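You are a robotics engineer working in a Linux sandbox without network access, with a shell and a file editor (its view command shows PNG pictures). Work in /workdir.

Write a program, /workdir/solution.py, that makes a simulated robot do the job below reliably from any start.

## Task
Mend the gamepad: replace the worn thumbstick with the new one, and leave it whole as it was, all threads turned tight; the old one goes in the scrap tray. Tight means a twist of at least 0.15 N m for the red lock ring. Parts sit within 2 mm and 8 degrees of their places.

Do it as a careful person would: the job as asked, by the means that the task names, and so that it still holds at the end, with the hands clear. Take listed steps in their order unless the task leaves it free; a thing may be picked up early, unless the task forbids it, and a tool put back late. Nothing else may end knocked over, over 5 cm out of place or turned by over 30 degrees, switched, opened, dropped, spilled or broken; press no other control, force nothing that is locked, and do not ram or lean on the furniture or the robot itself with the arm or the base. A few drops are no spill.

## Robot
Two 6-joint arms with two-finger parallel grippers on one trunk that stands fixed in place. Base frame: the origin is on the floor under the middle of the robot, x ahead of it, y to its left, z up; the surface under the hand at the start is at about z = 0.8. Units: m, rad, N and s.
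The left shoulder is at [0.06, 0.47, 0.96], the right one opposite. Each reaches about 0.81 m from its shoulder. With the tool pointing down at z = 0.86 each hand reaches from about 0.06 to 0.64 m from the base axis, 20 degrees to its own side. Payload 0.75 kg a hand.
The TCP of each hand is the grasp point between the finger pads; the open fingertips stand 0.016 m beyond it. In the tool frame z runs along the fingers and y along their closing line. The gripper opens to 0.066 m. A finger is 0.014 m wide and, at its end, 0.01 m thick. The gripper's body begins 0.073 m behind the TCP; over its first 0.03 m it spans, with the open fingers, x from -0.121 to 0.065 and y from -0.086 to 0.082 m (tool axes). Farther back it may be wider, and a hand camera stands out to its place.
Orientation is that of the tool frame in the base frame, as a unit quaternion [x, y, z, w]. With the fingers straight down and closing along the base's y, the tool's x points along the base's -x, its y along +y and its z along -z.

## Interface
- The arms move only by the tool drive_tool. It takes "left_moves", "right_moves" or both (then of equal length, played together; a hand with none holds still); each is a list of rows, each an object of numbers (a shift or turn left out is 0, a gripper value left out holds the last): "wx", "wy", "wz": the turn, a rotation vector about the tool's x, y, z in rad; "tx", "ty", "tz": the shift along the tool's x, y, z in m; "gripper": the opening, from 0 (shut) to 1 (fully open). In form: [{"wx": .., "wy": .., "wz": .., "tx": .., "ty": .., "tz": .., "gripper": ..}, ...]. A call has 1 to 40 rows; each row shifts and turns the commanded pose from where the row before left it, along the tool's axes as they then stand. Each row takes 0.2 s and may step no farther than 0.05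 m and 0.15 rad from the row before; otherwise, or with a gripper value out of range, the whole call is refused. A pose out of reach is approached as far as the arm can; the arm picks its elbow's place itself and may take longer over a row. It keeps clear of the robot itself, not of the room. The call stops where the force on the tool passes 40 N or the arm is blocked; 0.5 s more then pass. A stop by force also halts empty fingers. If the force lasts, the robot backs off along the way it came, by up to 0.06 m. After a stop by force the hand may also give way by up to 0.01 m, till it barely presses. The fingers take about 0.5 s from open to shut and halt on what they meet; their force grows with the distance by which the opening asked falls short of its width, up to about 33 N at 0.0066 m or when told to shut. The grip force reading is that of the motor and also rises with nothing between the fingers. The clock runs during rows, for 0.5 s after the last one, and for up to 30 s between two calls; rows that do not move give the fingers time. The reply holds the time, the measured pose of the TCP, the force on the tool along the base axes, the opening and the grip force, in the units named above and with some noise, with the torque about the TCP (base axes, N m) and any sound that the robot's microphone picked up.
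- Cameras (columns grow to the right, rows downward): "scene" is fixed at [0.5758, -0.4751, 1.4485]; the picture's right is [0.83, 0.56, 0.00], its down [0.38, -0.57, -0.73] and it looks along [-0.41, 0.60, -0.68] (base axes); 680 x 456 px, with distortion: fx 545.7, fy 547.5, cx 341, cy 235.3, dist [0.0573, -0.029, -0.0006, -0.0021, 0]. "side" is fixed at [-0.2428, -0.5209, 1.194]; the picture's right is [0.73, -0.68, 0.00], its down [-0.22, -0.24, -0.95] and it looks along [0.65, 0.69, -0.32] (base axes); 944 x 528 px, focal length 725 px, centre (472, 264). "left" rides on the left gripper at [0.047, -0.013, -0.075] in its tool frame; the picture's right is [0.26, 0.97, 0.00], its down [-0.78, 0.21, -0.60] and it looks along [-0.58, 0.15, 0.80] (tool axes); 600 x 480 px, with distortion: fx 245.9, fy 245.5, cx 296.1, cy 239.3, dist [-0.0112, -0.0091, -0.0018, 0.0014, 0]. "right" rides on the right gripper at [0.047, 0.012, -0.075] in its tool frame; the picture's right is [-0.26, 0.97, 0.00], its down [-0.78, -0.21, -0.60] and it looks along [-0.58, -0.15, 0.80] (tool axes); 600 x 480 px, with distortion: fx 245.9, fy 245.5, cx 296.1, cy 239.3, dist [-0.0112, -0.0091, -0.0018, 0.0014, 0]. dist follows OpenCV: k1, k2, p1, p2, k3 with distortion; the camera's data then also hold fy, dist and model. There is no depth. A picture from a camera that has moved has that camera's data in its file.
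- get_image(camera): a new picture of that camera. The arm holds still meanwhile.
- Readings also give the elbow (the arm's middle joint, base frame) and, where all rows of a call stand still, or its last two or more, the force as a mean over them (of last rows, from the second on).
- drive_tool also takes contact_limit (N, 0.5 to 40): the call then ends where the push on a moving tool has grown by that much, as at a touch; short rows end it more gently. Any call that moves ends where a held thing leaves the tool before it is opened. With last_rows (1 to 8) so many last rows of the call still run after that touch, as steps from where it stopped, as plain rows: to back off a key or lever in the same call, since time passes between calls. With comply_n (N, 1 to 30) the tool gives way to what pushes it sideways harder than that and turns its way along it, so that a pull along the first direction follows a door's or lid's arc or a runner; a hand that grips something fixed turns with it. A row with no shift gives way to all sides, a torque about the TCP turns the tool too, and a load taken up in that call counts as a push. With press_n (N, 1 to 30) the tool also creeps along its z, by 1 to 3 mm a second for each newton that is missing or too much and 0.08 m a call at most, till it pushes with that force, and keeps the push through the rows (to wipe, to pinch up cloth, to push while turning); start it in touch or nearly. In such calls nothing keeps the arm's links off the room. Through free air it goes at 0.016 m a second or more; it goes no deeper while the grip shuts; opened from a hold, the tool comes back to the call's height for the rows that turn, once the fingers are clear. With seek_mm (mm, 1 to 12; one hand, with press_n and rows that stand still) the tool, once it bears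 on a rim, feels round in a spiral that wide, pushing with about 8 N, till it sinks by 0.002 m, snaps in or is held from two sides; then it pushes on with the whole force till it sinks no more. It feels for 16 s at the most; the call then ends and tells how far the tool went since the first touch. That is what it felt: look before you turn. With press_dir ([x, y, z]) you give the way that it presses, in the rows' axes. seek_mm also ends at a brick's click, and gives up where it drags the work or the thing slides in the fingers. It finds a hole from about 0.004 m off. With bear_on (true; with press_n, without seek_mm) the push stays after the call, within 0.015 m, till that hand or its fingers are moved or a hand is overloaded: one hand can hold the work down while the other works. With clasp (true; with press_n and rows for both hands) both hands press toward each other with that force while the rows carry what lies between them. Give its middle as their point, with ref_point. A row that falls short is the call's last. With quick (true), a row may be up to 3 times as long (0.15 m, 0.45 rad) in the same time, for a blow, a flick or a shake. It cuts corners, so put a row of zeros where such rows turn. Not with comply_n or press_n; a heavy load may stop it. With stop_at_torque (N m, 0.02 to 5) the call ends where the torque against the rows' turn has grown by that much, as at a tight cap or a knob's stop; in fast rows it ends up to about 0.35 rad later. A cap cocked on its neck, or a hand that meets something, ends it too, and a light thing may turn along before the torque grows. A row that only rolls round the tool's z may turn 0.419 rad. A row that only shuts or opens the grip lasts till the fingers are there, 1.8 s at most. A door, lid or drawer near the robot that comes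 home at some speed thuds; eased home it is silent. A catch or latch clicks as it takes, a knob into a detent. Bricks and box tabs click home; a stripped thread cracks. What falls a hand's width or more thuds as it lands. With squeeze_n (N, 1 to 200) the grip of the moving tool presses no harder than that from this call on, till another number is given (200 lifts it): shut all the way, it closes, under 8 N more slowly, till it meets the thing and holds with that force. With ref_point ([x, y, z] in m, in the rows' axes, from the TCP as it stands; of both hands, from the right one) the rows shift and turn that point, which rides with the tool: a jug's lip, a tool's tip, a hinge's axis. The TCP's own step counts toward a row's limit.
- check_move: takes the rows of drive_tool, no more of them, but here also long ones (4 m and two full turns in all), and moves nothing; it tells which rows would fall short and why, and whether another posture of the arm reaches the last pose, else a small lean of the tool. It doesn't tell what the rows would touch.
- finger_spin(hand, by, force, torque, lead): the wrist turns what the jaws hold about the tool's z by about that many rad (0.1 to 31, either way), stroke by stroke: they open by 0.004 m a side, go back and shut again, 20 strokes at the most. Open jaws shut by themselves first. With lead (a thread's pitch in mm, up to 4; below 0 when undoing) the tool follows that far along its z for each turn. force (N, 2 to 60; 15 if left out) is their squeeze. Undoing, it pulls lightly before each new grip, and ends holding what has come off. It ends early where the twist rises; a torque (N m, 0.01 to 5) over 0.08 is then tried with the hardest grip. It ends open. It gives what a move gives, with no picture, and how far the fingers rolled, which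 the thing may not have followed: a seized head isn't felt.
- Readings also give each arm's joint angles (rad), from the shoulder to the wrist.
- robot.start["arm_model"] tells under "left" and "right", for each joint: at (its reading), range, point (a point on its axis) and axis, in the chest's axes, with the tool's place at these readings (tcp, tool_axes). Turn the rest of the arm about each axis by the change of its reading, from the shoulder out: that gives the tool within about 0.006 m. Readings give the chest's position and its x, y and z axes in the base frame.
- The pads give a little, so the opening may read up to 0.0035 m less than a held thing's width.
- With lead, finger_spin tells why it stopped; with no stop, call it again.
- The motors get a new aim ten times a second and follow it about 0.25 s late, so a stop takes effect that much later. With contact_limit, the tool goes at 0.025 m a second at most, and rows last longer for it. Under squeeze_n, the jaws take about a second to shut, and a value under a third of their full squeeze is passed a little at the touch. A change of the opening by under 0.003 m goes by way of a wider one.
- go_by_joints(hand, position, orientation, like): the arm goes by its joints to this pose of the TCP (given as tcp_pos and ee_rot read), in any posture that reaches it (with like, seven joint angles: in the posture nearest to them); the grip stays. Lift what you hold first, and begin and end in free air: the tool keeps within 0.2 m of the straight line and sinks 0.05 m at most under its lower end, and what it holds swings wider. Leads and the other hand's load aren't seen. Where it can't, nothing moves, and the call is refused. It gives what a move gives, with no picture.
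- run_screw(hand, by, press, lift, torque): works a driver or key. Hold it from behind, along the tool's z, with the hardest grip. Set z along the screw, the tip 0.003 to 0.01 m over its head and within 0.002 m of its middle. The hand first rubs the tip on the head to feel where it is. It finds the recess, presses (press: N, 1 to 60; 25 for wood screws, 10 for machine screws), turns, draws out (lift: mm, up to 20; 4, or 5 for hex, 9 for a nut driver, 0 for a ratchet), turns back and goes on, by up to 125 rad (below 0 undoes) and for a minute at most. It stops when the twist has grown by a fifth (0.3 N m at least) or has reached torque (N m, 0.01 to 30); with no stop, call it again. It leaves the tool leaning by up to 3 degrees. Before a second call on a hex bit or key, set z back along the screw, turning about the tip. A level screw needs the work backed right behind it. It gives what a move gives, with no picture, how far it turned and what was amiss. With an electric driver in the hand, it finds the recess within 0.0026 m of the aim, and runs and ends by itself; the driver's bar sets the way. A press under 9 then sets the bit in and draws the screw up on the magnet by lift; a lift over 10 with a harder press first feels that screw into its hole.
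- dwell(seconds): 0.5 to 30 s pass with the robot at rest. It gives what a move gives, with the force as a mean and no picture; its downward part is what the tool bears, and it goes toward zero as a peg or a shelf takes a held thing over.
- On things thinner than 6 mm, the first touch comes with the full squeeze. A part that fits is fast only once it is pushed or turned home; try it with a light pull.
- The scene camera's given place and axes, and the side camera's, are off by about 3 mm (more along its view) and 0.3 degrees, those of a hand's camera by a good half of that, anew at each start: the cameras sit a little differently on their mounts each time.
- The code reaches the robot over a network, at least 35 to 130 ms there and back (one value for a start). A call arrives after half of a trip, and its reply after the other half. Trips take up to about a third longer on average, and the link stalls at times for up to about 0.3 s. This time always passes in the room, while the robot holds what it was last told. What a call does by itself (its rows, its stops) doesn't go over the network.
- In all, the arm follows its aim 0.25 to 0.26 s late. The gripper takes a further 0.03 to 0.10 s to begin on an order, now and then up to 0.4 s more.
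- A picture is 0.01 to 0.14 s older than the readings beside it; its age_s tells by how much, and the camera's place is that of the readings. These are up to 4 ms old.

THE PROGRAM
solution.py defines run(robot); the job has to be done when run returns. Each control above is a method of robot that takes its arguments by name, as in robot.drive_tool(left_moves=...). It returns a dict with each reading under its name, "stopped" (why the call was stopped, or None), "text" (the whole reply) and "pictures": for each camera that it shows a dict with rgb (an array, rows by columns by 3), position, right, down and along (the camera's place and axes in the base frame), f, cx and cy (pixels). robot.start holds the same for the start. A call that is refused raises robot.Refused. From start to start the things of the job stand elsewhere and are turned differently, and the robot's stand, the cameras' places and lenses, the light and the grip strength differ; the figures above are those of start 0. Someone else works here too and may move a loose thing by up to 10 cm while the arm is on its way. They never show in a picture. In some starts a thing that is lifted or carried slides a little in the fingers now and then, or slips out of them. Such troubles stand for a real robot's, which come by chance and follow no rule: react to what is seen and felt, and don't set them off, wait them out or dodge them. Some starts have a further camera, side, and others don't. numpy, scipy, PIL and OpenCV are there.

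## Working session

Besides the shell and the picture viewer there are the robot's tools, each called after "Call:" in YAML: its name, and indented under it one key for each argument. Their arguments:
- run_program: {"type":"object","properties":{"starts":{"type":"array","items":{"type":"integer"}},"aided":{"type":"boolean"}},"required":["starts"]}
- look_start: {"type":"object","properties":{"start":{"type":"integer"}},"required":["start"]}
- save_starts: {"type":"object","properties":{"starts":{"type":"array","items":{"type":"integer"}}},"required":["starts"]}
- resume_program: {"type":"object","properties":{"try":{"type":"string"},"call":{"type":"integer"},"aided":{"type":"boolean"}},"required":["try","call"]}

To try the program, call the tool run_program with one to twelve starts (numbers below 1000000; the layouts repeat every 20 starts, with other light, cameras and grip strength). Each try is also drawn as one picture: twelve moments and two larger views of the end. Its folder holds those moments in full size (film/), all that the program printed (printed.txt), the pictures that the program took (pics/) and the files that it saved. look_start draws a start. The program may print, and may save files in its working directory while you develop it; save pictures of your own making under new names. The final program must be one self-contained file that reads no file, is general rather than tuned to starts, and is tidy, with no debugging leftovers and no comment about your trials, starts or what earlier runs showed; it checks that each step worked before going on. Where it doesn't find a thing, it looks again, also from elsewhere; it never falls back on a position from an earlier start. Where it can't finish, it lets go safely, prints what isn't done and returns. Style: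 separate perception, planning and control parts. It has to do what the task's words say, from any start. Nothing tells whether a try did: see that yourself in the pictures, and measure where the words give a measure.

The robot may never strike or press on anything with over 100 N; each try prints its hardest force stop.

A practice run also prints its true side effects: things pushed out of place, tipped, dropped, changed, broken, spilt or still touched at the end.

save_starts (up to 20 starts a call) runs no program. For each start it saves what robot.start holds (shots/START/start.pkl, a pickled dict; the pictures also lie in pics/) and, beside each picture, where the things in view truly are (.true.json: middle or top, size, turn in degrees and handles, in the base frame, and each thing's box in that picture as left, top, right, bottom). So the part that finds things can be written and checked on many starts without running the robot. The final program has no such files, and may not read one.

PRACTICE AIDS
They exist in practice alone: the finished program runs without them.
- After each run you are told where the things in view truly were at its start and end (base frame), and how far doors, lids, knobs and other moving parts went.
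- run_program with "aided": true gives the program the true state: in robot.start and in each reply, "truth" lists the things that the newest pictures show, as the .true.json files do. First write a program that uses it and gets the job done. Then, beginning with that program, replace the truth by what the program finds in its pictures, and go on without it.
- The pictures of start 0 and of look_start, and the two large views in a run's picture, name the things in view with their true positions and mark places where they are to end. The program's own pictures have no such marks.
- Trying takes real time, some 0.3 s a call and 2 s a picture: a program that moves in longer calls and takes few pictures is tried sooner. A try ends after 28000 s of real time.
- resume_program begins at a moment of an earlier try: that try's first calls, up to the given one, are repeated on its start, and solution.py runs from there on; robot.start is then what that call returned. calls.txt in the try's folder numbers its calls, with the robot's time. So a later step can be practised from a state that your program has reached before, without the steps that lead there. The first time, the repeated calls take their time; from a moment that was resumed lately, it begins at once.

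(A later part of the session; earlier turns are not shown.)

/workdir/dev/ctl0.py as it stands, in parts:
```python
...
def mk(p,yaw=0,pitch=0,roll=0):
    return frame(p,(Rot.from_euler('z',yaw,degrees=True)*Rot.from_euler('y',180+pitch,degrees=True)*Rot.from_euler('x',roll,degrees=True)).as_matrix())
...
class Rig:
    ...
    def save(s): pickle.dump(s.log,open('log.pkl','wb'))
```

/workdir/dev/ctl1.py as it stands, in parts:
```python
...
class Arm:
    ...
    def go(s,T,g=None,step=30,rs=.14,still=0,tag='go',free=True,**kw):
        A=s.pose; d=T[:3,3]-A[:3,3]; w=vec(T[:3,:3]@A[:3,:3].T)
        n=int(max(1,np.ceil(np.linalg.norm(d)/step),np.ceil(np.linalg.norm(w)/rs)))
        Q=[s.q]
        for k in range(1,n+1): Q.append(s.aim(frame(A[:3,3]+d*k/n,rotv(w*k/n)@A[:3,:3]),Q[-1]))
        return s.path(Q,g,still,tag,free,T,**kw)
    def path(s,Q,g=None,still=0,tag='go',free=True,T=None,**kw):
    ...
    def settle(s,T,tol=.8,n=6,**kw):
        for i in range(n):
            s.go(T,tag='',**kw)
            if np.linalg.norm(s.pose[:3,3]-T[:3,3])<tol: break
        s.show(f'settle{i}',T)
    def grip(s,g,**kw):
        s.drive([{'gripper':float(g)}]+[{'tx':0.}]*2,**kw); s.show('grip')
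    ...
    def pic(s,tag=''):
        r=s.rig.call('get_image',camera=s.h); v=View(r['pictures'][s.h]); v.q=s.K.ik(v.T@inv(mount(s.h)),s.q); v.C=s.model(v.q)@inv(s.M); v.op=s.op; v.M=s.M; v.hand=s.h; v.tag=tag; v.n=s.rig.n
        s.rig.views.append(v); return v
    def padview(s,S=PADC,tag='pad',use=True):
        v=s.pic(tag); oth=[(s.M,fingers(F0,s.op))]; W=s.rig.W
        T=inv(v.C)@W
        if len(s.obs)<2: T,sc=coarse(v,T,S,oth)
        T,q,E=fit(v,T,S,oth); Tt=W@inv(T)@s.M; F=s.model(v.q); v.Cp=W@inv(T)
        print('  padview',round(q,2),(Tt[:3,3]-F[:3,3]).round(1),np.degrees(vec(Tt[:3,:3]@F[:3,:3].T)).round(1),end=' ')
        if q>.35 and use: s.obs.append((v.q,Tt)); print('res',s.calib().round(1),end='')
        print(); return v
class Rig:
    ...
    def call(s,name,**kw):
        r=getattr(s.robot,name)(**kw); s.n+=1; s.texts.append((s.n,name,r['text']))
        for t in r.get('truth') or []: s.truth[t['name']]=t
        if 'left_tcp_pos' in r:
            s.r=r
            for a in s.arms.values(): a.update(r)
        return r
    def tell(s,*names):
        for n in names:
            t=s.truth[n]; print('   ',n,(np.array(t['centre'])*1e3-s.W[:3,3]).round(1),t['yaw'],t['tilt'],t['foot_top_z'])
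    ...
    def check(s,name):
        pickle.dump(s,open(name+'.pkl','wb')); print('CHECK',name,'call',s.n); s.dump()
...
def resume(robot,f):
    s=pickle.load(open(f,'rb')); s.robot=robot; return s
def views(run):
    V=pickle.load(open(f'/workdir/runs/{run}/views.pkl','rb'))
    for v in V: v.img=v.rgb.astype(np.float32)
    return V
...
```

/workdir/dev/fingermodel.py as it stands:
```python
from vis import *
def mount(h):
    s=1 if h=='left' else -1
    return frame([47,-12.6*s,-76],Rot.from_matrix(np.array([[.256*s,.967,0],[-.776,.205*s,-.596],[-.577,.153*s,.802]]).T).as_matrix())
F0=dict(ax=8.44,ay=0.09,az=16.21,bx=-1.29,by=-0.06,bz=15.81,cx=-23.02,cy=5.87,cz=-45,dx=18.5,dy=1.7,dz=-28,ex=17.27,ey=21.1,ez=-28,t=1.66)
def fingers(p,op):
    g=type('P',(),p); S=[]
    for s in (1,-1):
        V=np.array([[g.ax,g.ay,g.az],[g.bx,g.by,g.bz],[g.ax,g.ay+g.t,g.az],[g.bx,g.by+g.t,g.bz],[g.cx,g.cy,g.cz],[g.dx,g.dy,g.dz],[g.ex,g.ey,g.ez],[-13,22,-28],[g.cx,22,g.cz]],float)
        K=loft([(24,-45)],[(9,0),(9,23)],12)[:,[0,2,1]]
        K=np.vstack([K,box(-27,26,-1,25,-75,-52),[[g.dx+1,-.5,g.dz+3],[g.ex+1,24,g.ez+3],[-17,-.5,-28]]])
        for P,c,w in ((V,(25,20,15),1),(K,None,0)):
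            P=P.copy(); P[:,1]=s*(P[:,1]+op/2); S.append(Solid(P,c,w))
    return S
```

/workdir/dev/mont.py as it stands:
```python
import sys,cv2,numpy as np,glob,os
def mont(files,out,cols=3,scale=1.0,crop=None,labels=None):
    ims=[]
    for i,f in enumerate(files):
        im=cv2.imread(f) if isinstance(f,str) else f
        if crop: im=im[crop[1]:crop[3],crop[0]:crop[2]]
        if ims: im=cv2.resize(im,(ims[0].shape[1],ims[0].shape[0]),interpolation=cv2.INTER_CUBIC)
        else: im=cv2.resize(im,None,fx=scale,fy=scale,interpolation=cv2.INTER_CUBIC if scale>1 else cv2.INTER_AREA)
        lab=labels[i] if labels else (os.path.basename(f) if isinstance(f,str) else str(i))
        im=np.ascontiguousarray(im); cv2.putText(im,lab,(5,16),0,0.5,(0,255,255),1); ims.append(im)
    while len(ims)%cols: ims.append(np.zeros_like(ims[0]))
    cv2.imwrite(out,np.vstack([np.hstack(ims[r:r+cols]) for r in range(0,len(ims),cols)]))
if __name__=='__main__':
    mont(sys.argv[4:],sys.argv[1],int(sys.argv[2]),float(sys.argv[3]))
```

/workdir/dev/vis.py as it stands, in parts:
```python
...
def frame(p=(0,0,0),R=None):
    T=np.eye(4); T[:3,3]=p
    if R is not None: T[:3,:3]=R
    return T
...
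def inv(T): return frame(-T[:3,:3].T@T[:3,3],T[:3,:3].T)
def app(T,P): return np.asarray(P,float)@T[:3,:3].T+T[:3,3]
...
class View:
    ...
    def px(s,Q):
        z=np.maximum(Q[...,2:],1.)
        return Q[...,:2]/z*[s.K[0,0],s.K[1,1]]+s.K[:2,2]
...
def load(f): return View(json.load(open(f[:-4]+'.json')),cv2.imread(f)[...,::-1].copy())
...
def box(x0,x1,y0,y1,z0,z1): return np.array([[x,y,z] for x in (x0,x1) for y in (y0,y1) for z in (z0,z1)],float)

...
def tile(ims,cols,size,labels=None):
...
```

View /workdir/pics/a.png

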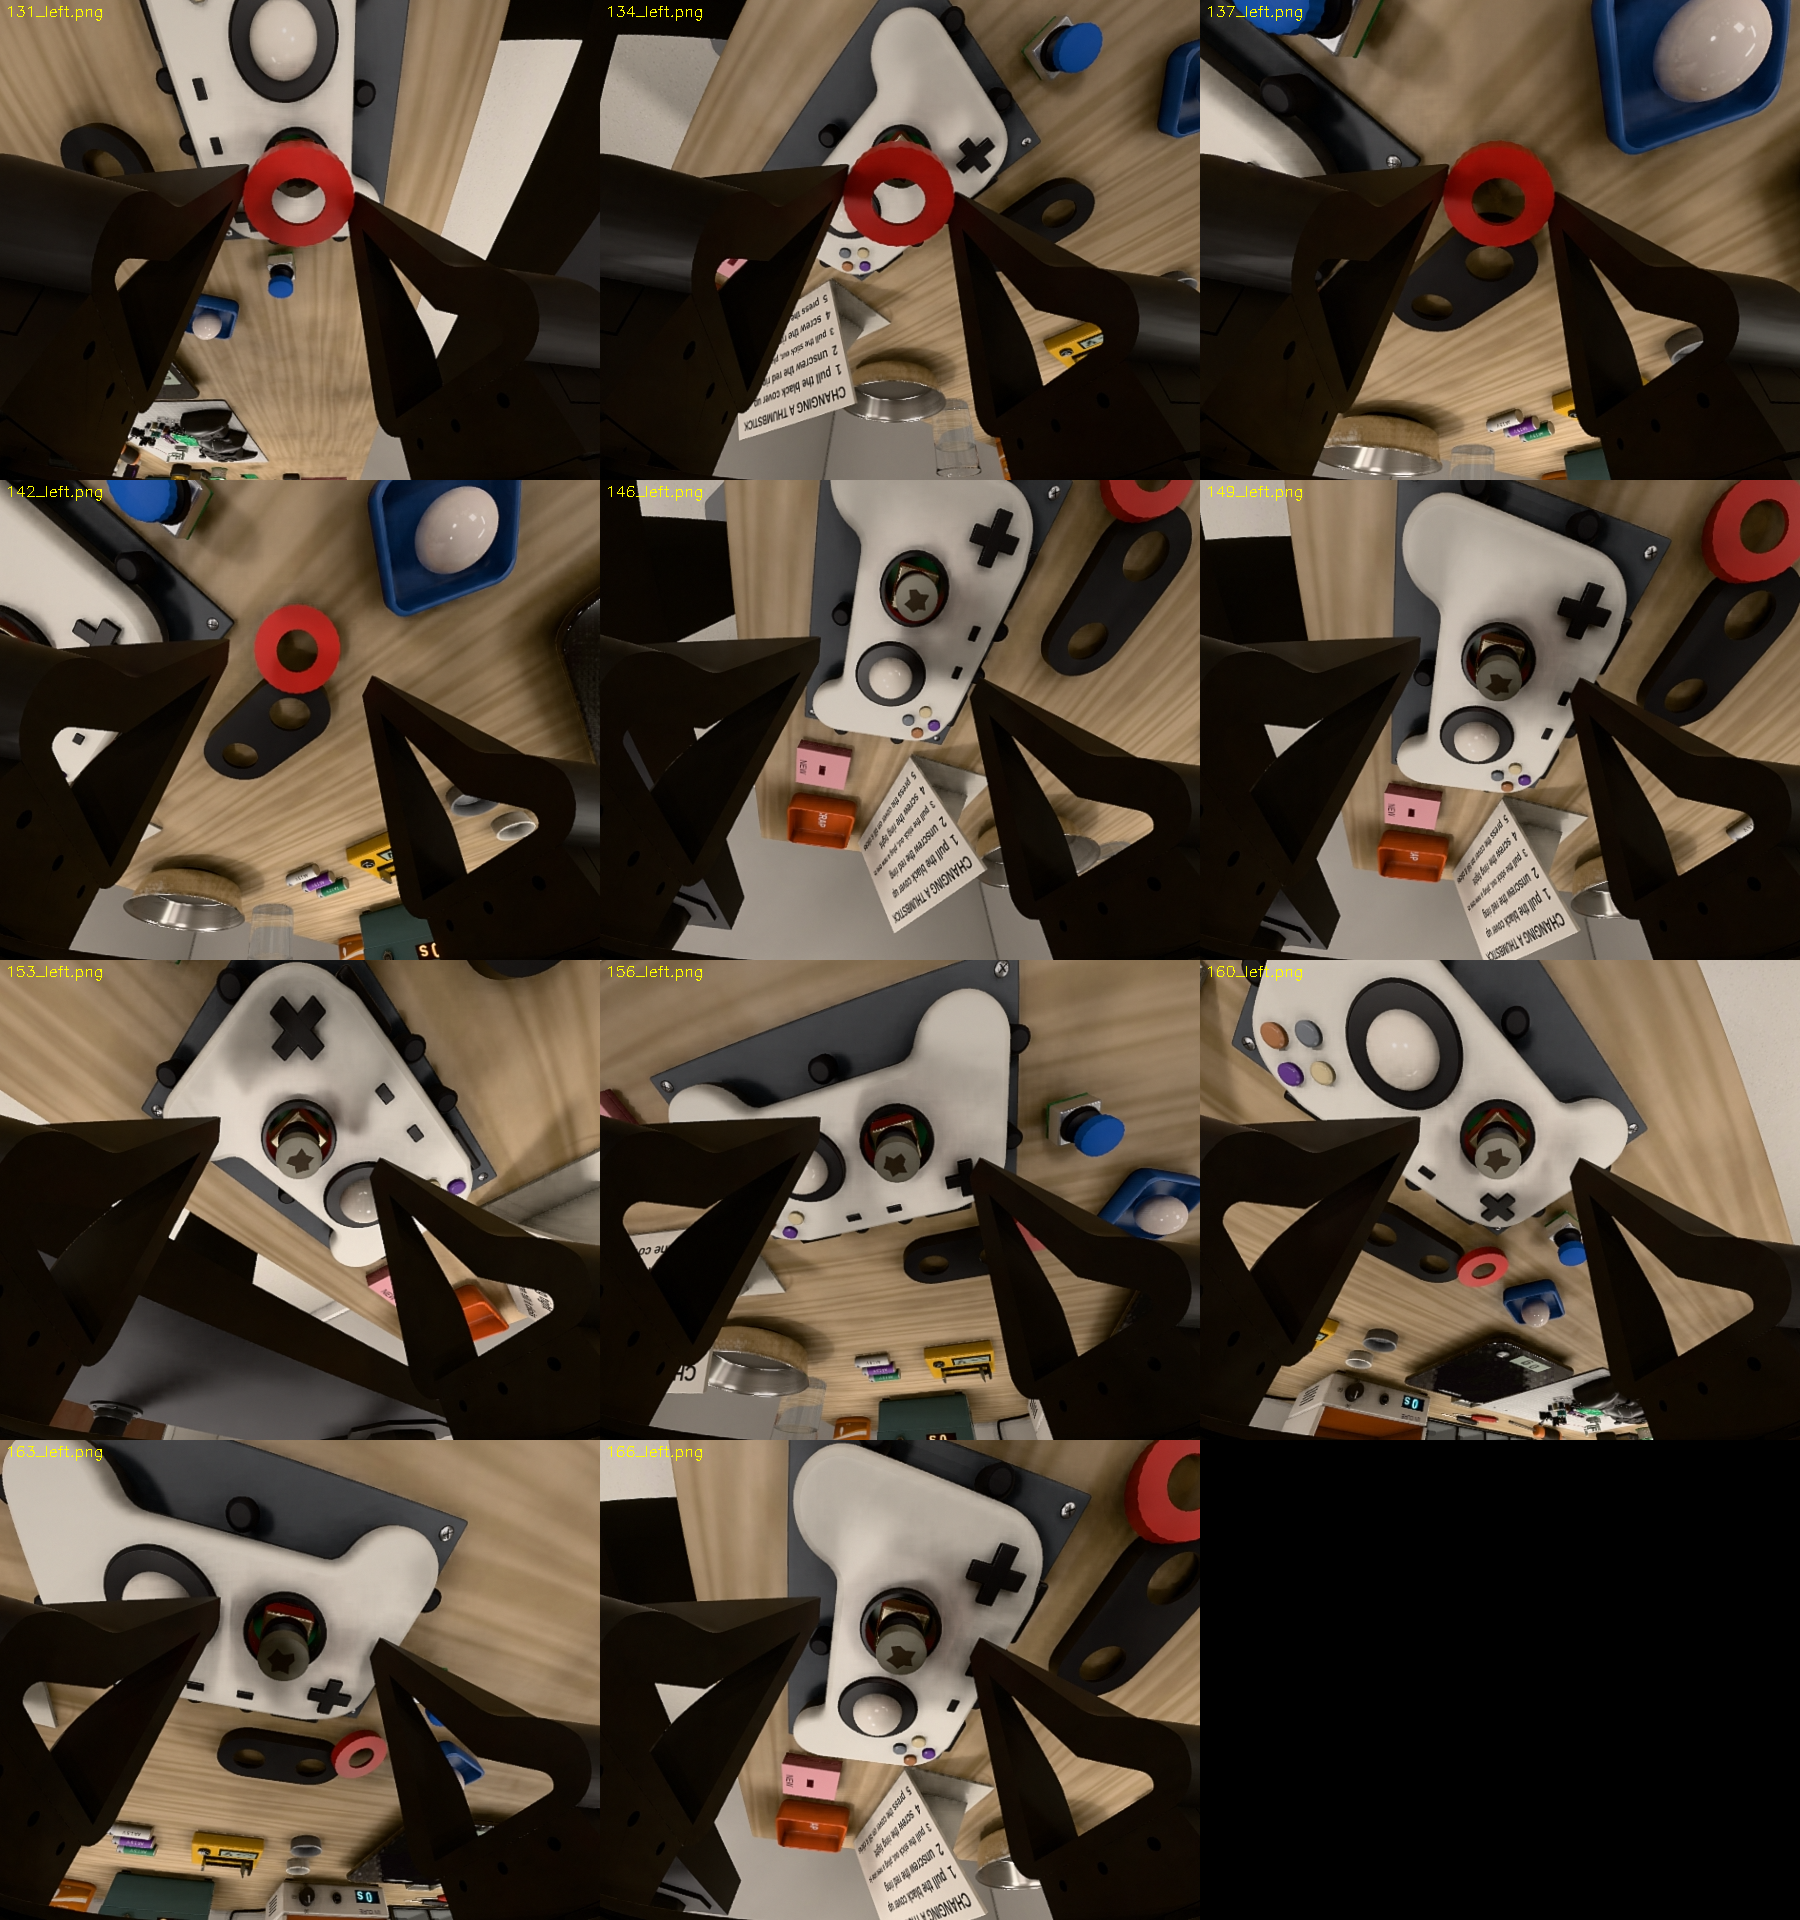

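```bash
cd /workdir; cat > solution.py <<'E'
import sys; sys.path.insert(0,'/workdir/dev')
from ctl1 import *
def run(robot):
    R=resume(robot,'/workdir/runs/009_start0/off.pkl'); L=R.arms['left']; Rt=R.arms['right']; o=R.W[:3,3]
    T=L.pose; L.go(frame([0,0,35])@T,step=4)
    L.go(mk(o+[-92,40,90],-10)); L.go(mk(o+[-92,40,30],-10),step=15)
    L.go(mk(o+[-92,40,17],-10),step=3,free=False); L.grip(.9); L.go(mk(o+[-92,40,90],-10),step=10); L.pic('ring lying'); R.tell('red lock ring')
    c=o+[0,26.8,0]
    L.go(mk(c+[0,-3,90],-90),g=.5); L.settle(mk(c+[0,-3,76],-90)); L.padview(PADN,'bare',use=False)
    L.go(mk(c+[0,-3,63],-90),step=4); L.settle(mk(c+[0,-3,63],-90)); L.pic('atstick')
    R.check('atstick')
    L.grip(0,squeeze_n=20); L.pic('gripped')
    T=L.pose
    for dz in (1,2,4,6,9,12,16,22,30,45):
        L.go(frame([0,0,dz])@T,step=2,tag=f'up{dz}',free=False)
        if dz in (4,12,22,45): L.pic('old held'); R.tell('worn thumbstick','white gamepad')
    R.check('pulled')
    L.go(mk(c+[-20,-70,140],-90)); 
    Rt.go(mk([260,-300,1020],0))
    L.pic('old held'); R.call('get_image',camera='scene'); R.call('get_image',camera='side')
    # look into the socket: camera straight above it
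    for yaw in (-90,-180,0):
        T=mk(c,yaw); cam=app(T,inv(L.M)[:3,3])-c
        L.go(mk(c+[-cam[0]*.9,-cam[1]*.9,100],yaw)); L.go(mk(c+[-cam[0]*.9,-cam[1]*.9,90],yaw)); L.padview(PADN,'socket',use=False)
    R.check('looked')
E
```

```text
(no output)
```

Call:
resume_program:
  try: "009_start0"
  call: 104
  aided: true

```text
start 0: the program ran to its end; ended at 176 s after 47 calls; force stops 0; side effects: none; picture: runs/011_start0/film.png
truly, at the start (base frame, m): new thumbstick middle [0.384, 0.216, 0.82], turned 3.0 degrees; red lock ring middle [0.363, 0.121, 0.835], turned -90.0 degrees; black oval cover middle [0.363, 0.095, 0.837], turned -90.0 degrees; worn thumbstick middle [0.363, 0.121, 0.836], turned -90.0 degrees; pad scrap top [0.332, -0.153, 0.804], turned -90.0 degrees; spare part block middle [0.325, -0.057, 0.806], turned -90.0 degrees; scrap tray middle [0.332, -0.153, 0.811], turned -90.0 degrees; white gamepad middle [0.367, 0.095, 0.826], turned -90.0 degrees; repair card middle [0.444, -0.117, 0.85], turned -97.0 degrees; white trackball middle [0.47, 0.285, 0.818], turned -114.0 degrees; blue parts tray middle [0.47, 0.285, 0.808], turned -114.0 degrees; kitchen scale tare button middle [0.564, 0.335, 0.819], slid to -0.0 (shut 0.0, open 0.002); grey resin ball cup middle [0.67, 0.22, 0.806], turned -90.0 degrees; steel parts dish middle [0.6, -0.13, 0.821], turned -90.0 degrees; kitchen scale middle [0.65, 0.39, 0.809], turned -90.0 degrees; cell tester key middle [0.688, 0.092, 0.818], slid to -0.0 (shut 0.0, open 0.002)
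truly, at the end (base frame, m): new thumbstick middle [0.384, 0.216, 0.82], turned 3.0 degrees; red lock ring middle [0.271, 0.134, 0.804], turned -53.0 degrees; black oval cover middle [0.489, 0.147, 0.806], turned -90.0 degrees; worn thumbstick middle [0.362, 0.132, 0.847], turned -89.0 degrees; pad scrap top [0.332, -0.153, 0.804], turned -90.0 degrees; white gamepad middle [0.367, 0.107, 0.834], turned -88.0 degrees; white trackball middle [0.47, 0.285, 0.818], turned -114.0 degrees; blue parts tray middle [0.47, 0.285, 0.808], turned -114.0 degrees; spare part block middle [0.325, -0.057, 0.806], turned -90.0 degrees; repair card middle [0.444, -0.117, 0.85], turned -97.0 degrees; scrap tray middle [0.332, -0.153, 0.811], turned -90.0 degrees; kitchen scale tare button middle [0.564, 0.335, 0.819], slid to -0.0 (shut 0.0, open 0.002); grey resin ball cup middle [0.67, 0.22, 0.806], turned -90.0 degrees; cell tester key middle [0.688, 0.092, 0.818], slid to -0.0 (shut 0.0, open 0.002); white battery cell middle [0.679, 0.0, 0.807], turned -90.0 degrees; cell tester middle [0.71, 0.12, 0.814], turned -90.0 degrees
truly, parts that move: kitchen scale tare button slides from 0 (shut) to 2 (open) mm: -0 at the start, -0 to -0 on the way, -0 at the end; cell tester key slides from 0 (shut) to 2 (open) mm: -0 at the start, -0 to -0 on the way, -0 at the end; top drawer slides from 0 (shut) to 315 (open) mm: 0 at the start, 0 to 0 on the way, 0 at the end
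1] F [ 2.1 -3.4 -5.9] [-0.02  0.02  0.04] op 17.9 19.1  
    worn thumbstick [-1. 29. 45.] -89.0 1 [0.825, 0.866]
    white gamepad [ 3.  2. 32.] -89.0 5 [0.804, 0.861]
132 l up16 [-1.2 25.6 75.1] ('err', [-0.7, 1.3, -4.1], [0.9, 0.6, 0.2]) lag [  0 -27  -7   8  -9  -3] F [ 1.5  0.2 -6.5] [-0.15 -0.03  0.04] op 17.9 18.7  
133 l up22 [-0.5 24.6 83.4] ('err', [0.0, 0.3, -1.8], [0.3, 0.2, -0.4]) lag [  1 -20 -10   8  -1   3] F [ 6.6 -6.5 -4.9] [0.15 0.15 0.02] op 17.9 18.5  
    worn thumbstick [-1. 27. 57.] -90.0 1 [0.837, 0.877]
    white gamepad [ 4.  1. 44.] -89.0 5 [0.814, 0.873]
135 l up30 [-1.1 25.4 92.3] ('err', [-0.6, 1.0, -0.9], [0.2, 0.1, -0.3]) lag [  1 -15 -16   6   1   7] F [ 1.3 -0.6 -5.6] [-0.16 -0.08  0.03] op 12.5 0.1  
136 l up45 [-1.6 25.5 95.2] ('err', [-1.1, 1.2, -13.1], [0.1, 0.0, -0.2]) lag [0 0 0 0 0 0] F [-2.   0.9 -1. ] [ 0.03 -0.12 -0.04] op 0.0 3.5 stopped in row 3 (left hand): the held thing left the tool; the commanded pose is now the measured one 
    worn thumbstick [-1. 37. 47.] -89.0 5 [0.826, 0.868]
    white gamepad [ 4. 12. 34.] -88.0 6 [0.804, 0.864]
CHECK pulled call 137
138 l go [-20.3 -44.9 139.9] ('err', [-0.3, -1.7, -0.1], [-0.4, -0.1, -0.2]) lag [  2  10 -13   6   2   2] F [-6.2  7.7 -1.6] [-0.04 -0.11 -0.01] op 0.0 3.5  
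139 r go [-103.8 -395.   220.2] ('err', [-0.8, 0.0, 0.2], [0.6, 0.0, 0.1]) lag [ 7 11 -9 -9  5  9] F [-3.3 -2.9 -2.9] [ 0.12 -0.04  0.01] op 66.1 0.1  
143 l go [ 13.9 -14.5  99.2] ('err', [2.2, -0.1, -0.8], [-0.2, 0.2, 0.2]) lag [ 3  5  7  1 -6 -1] F [0.4 0.3 2.1] [ 0.16  0.08 -0.02] op 0.0 3.6  
144 l go [ 12.3 -15.1  89.9] ('err', [0.6, -0.6, -0.1], [0.0, -0.2, 0.0]) lag [ 2  7  7  2 -6  0] F [ 0.2 -0.4  3. ] [0.08 0.15 0.  ] op 0.0 3.4  
  padview 0.36 [2.  6.  0.2] [-3.3  1.   1.2] 
146 l go [-40.4  14.3 100. ] ('err', [0.8, -0.8, -0.0], [-0.3, 0.1, 0.2]) lag [  5 -16   6   3  -4  -3] F [ 5.4 -7.8 -2. ] [-0.05 -0.12 -0.04] op 0.0 3.3  
147 l go [-41.6  15.6  92.2] ('err', [-0.4, 0.5, 2.2], [-0.1, -0.1, 0.1]) lag [ 3 15  2  0 -7 -4] F [ 1.4 -0.6  3.4] [0.1  0.17 0.02] op 0.0 3.4  
  padview 0.17 [8.7 2.5 3.3] [-0.1  4.6 -3.3] 
149 l go [ 40.5  37.9 100.5] ('err', [-0.7, -0.6, 0.5], [-0.2, 0.3, -0.1]) lag [  0  11 -12   2   0   7] F [-6.6  4.5  0.1] [ 0.14  0.04 -0.07] op 0.0 3.6  
150 l go [40.8 39.1 90.2] ('err', [-0.4, 0.6, 0.2], [-0.3, 0.1, 0.3]) lag [ 3 15 -3 -5  0  2] F [ 0.7 -1.1  3.3] [0.09 0.16 0.  ] op 0.0 3.4  
  padview 0.16 [-1.3 -2.2 -3.6] [-0.1 -1.1  0.4] 
CHECK looked call 151
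```

```bash
cd /workdir; head -28 runs/011_start0/printed.txt | cut -c1-200; python dev/mont.py pics/a.png 3 1.0 $(ls runs/011_start0/pics/*left.png | tail -11| head -6)
```

```text
105 l go [-1.5 29.  90.9] ('err', [-1.7, 1.4, -0.1], [0.2, 0.0, -0.6]) lag [ -1 -14 -19   4   4   6] F [ 1.  -1.6 -5.1] [-0.05 -0.17  0.01] op 43.8 18.4  
106 l go [-91.5  42.   91.1] ('err', [0.5, 2.0, 1.1], [0.0, -0.3, -0.5]) lag [  4 -11  -1   9  -5  -1] F [ 4.7 -7.  -1.7] [ 0.16  0.04 -0.03] op 43.8 18.2  
107 l go [-91.8  41.3  32.4] ('err', [0.2, 1.3, 2.4], [-0.1, -0.1, -0.2]) lag [ 4 15 -2  9 -7  6] F [ 0.8 -0.2  3.3] [ 0.14  0.07 -0.1 ] op 43.8 18.1  
108 l go [-92.1  41.   18.6] ('err', [-0.1, 1.0, 1.6], [-0.2, -0.2, -0.4]) lag [ 3 16 -5  7 -2  7] F [-0.9  1.5  6.3] [ 0.11  0.12 -0.04] op 43.8 18.4  
109 l grip [-92.7  42.1  16. ]  lag [ 3  9 -4  8 -5  1] F [-2.1  2.7  1.7] [-0.03 -0.02  0.06] op 58.8 0.1  
110 l go [-93.2  40.4  90.8] ('err', [-1.2, 0.4, 0.8], [-0.1, -0.1, -0.1]) lag [ -1 -11 -17  10   5  -2] F [ 0.8 -0.8 -5.2] [-0.08 -0.17 -0.02] op 58.8 0.2  
    red lock ring [-92.  39.   4.] -53.0 0 [0.8, 0.808]
112 l go [-0.2 24.3 90.8] ('err', [-0.2, 0.5, 0.8], [0.3, 0.0, -0.5]) lag [ -2   8 -11   8  -3   0] F [-6.   5.7 -0.1] [-0.08 -0.16 -0.02] op 32.9 0.0  
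116 l settle3 [-0.3 24.2 75.4] ('err', [-0.3, 0.4, -0.6], [0.1, 0.0, -0.1]) lag [-1 10 -4  9 -6  1] F [-1.   2.   1.4] [ 0.09  0.08 -0.04] op 32.9 0.0  
  padview 0.75 [-0.  -1.   0.2] [-0.1  0.3 -0.5] 
118 l go [-0.6 24.4 63.2] ('err', [-0.6, 0.6, 0.2], [0.1, 0.1, -0.1]) lag [-1 12  0  8 -7  1] F [ 1.1 -0.5  3.2] [ 0.19  0.06 -0.02] op 32.9 0.1  
120 l settle1 [ 0.1 23.9 62.4] ('err', [0.1, 0.1, -0.6], [-0.0, -0.0, -0.3]) lag [  0 -15  -9   5   4   7] F [ 3.3 -4.3 -4.3] [-0.19 -0.06  0.07] op 32.9 0.1  
CHECK atstick call 121
122 l grip [-0.5 24.4 63.2]  lag [ -1 -16  -6   7  -5   4] F [ 0.4 -1.9 -0.3] [-0.14 -0.2   0.03] op 17.9 18.3  
124 l up1 [-0.6 24.4 63.5] ('err', [-0.1, 0.0, -0.7], [0.0, -0.0, 0.0]) lag [ -1 -15  -7   5   4   0] F [ 3.6 -4.  -0.1] [-0.23 -0.08  0.04] op 17.9 18.7  
125 l up2 [-0.7 24.4 65.4] ('err', [-0.2, 0.0, 0.2], [0.1, 0.1, 0.0]) lag [ -1 -15 -11   6  -1  -1] F [ 1.   1.5 -6.3] [-0.15 -0.08  0.  ] op 17.9 19.0  
126 l up4 [-0.7 24.4 65.7] ('err', [-0.2, 0.0, -1.5], [0.1, 0.1, 0.0]) lag [ -1 -17  -9   6   4  -2] F [ 2.7 -2.  -6.1] [-0.15 -0.08  0.04] op 17.9 18.9  
    worn thumbstick [-1. 27. 39.] -89.0 0 [0.819, 0.859]
    white gamepad [ 4.  1. 28.] -89.0 2 [0.804, 0.852]
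128 l up6 [-0.5 24.8 66.2] ('err', [0.0, 0.5, -3.0], [0.4, 0.2, -0.1]) lag [ -1 -23 -10   8  -1  -2] F [ 2.2 -2.1 -6.6] [-0.16 -0.12  0.07] op 17.9 18.6  
129 l up9 [-1.5 25.5 68.1] ('err', [-1.0, 1.2, -4.1], [0.5, 0.4, -0.1]) lag [ -1 -23  -9   8  -1  -1] F [ 3.1 -4.  -7.6] [-0.01 -0.17  0.  ] op 17.9 18.6  
130 l up12 [-1.1 25.9 71.8] ('err', [-0.6, 1.5, -3.4], [0.5, 0.4, -0.0]) lag [  0 -22 -12   6  -3   1] F [ 2.1 -3.4 -5.9] [-0.02  0.02  0.04] op 17.9 19.1  
    worn thumbstick [-1. 29. 45.] -89.0 1 [0.825, 0.866]
    white gamepad [ 3.  2. 32.] -89.0 5 [0.804, 0.861]
132 l up16 [-1.2 25.6 75.1] ('err', [-0.7, 1.3, -4.1], [0.9, 0.6, 0.2]) lag [  0 -27  -7   8  -9  -3] F [ 1.5  0.2 -6.5] [-0.15 -0.03  0.04] op 17.9 18.7  
133 l up22 [-0.5 24.6 83.4] ('err', [0.0, 0.3, -1.8], [0.3, 0.2, -0.4]) lag [  1 -20 -10   8  -1   3] F [ 6.6 -6.5 -4.9] [0.15 0.15 0.02] op 17.9 18.5  
    worn thumbstick [-1. 27. 57.] -90.0 1 [0.837, 0.877]
    white gamepad [ 4.  1. 44.] -89.0 5 [0.814, 0.873]
```

View /workdir/pics/a.png

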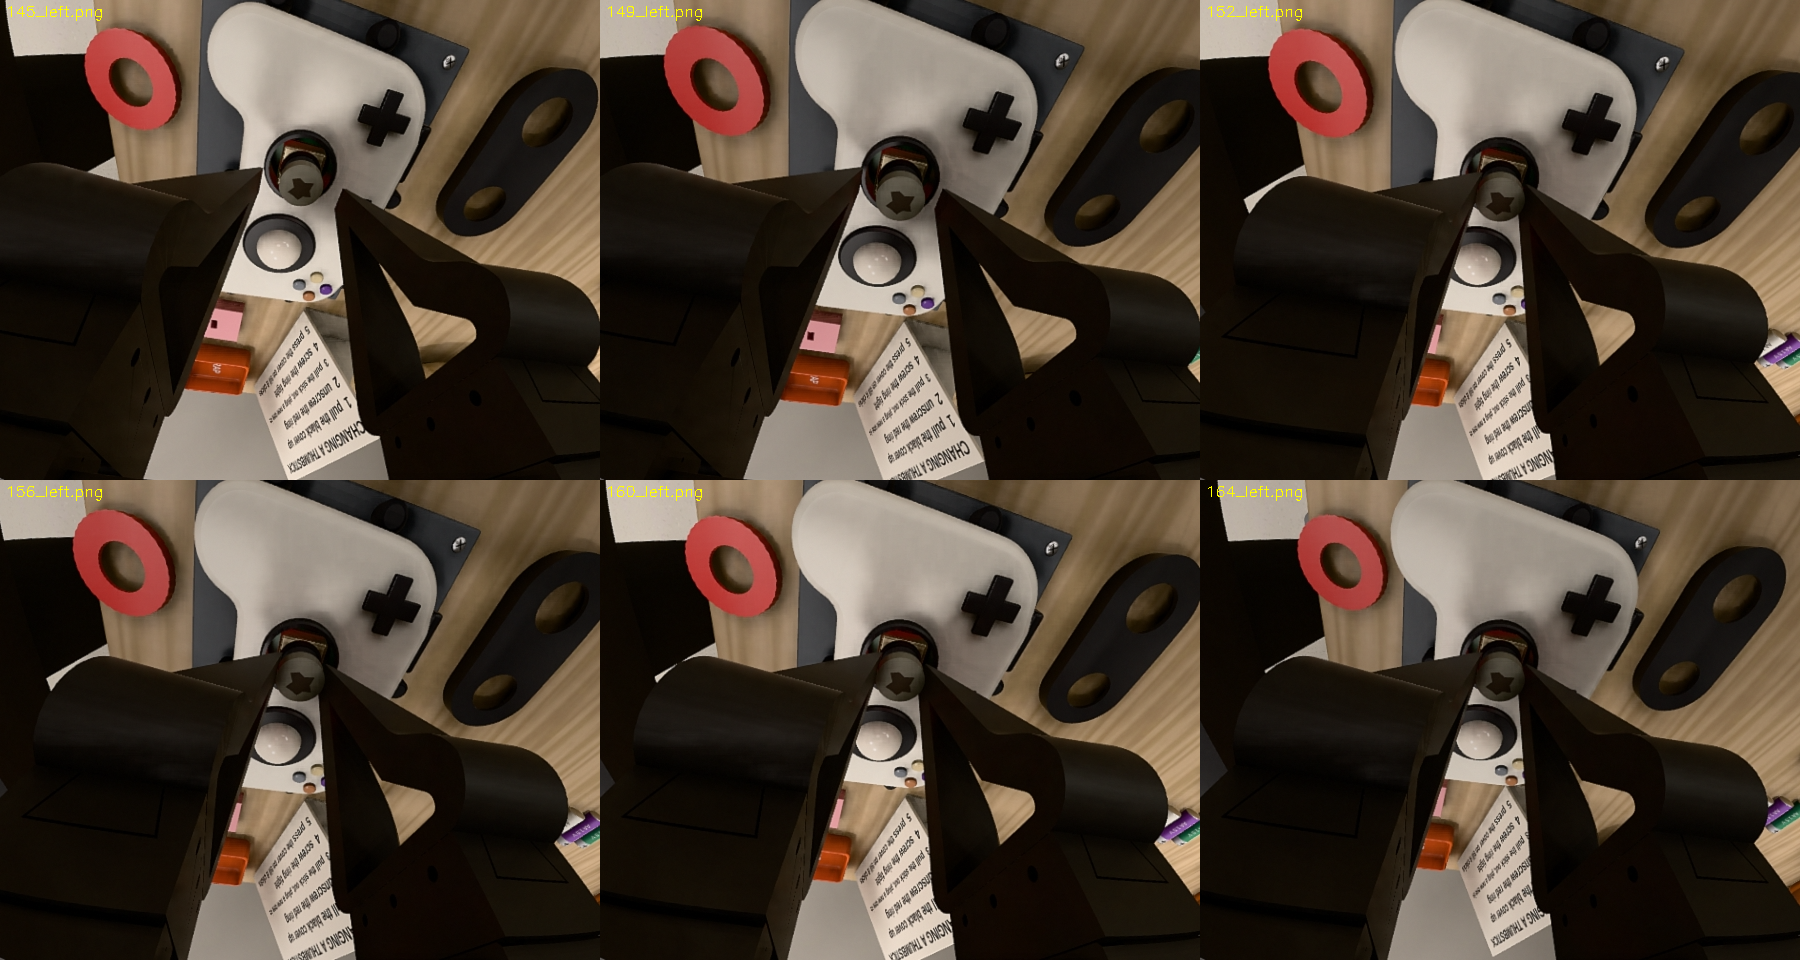

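```bash
cd /workdir/dev; cat > t9.py <<'E'
from ctl1 import *
V=views('006_start0'); R=pickle.load(open('../runs/006_start0/lifted.pkl','rb'))
ims=[]
def over(f,T,op):
    v=load(f); c=v.px(app(inv(v.T)@T,[-20,0,-90])); z=app(inv(v.T)@T,[-20,0,-90])[2]; r=int(170*v.K[0,0]/z)
    sc=700/(2*r); M=np.array([[sc,0,-(c[0]-r)*sc],[0,sc,-(c[1]-r)*sc]])
    im=cv2.warpAffine((255*(v.rgb/255.)**.45).astype(np.uint8),M,(700,700),flags=cv2.INTER_CUBIC)
    def line(a,b,col):
        p=v.px(app(inv(v.T)@T,np.array([a,b],float)))*sc+M[:,2]; cv2.line(im,tuple(p[0].astype(int)),tuple(p[1].astype(int)),col,1,cv2.LINE_AA)
    def bx(x0,x1,y0,y1,z0,z1,col):
        P=box(x0,x1,y0,y1,z0,z1)
        for i in range(8):
            for j in range(i):
                if bin(i^j).count('1')==1: line(P[i],P[j],col)
    line([0,0,16],[0,0,-200],(255,255,0))
    bx(-35,35,-65,65,-100,-73,(0,255,0)); bx(-121,-60,-25,25,-125,-73,(255,0,0)); bx(-30,30,-30,30,-200,-100,(0,255,255))
    ims.append(im)
for f in ('038_scene','039_side'):
    over(f'../runs/006_start0/pics/{f}.png',R.arms['left'].pose,51)
    over(f'../runs/006_start0/pics/{f}.png',R.arms['right'].pose,66)
save('../pics/a.png',tile(ims,2,(700,700)))
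E
python t9.py
```

```text
(no output)
```

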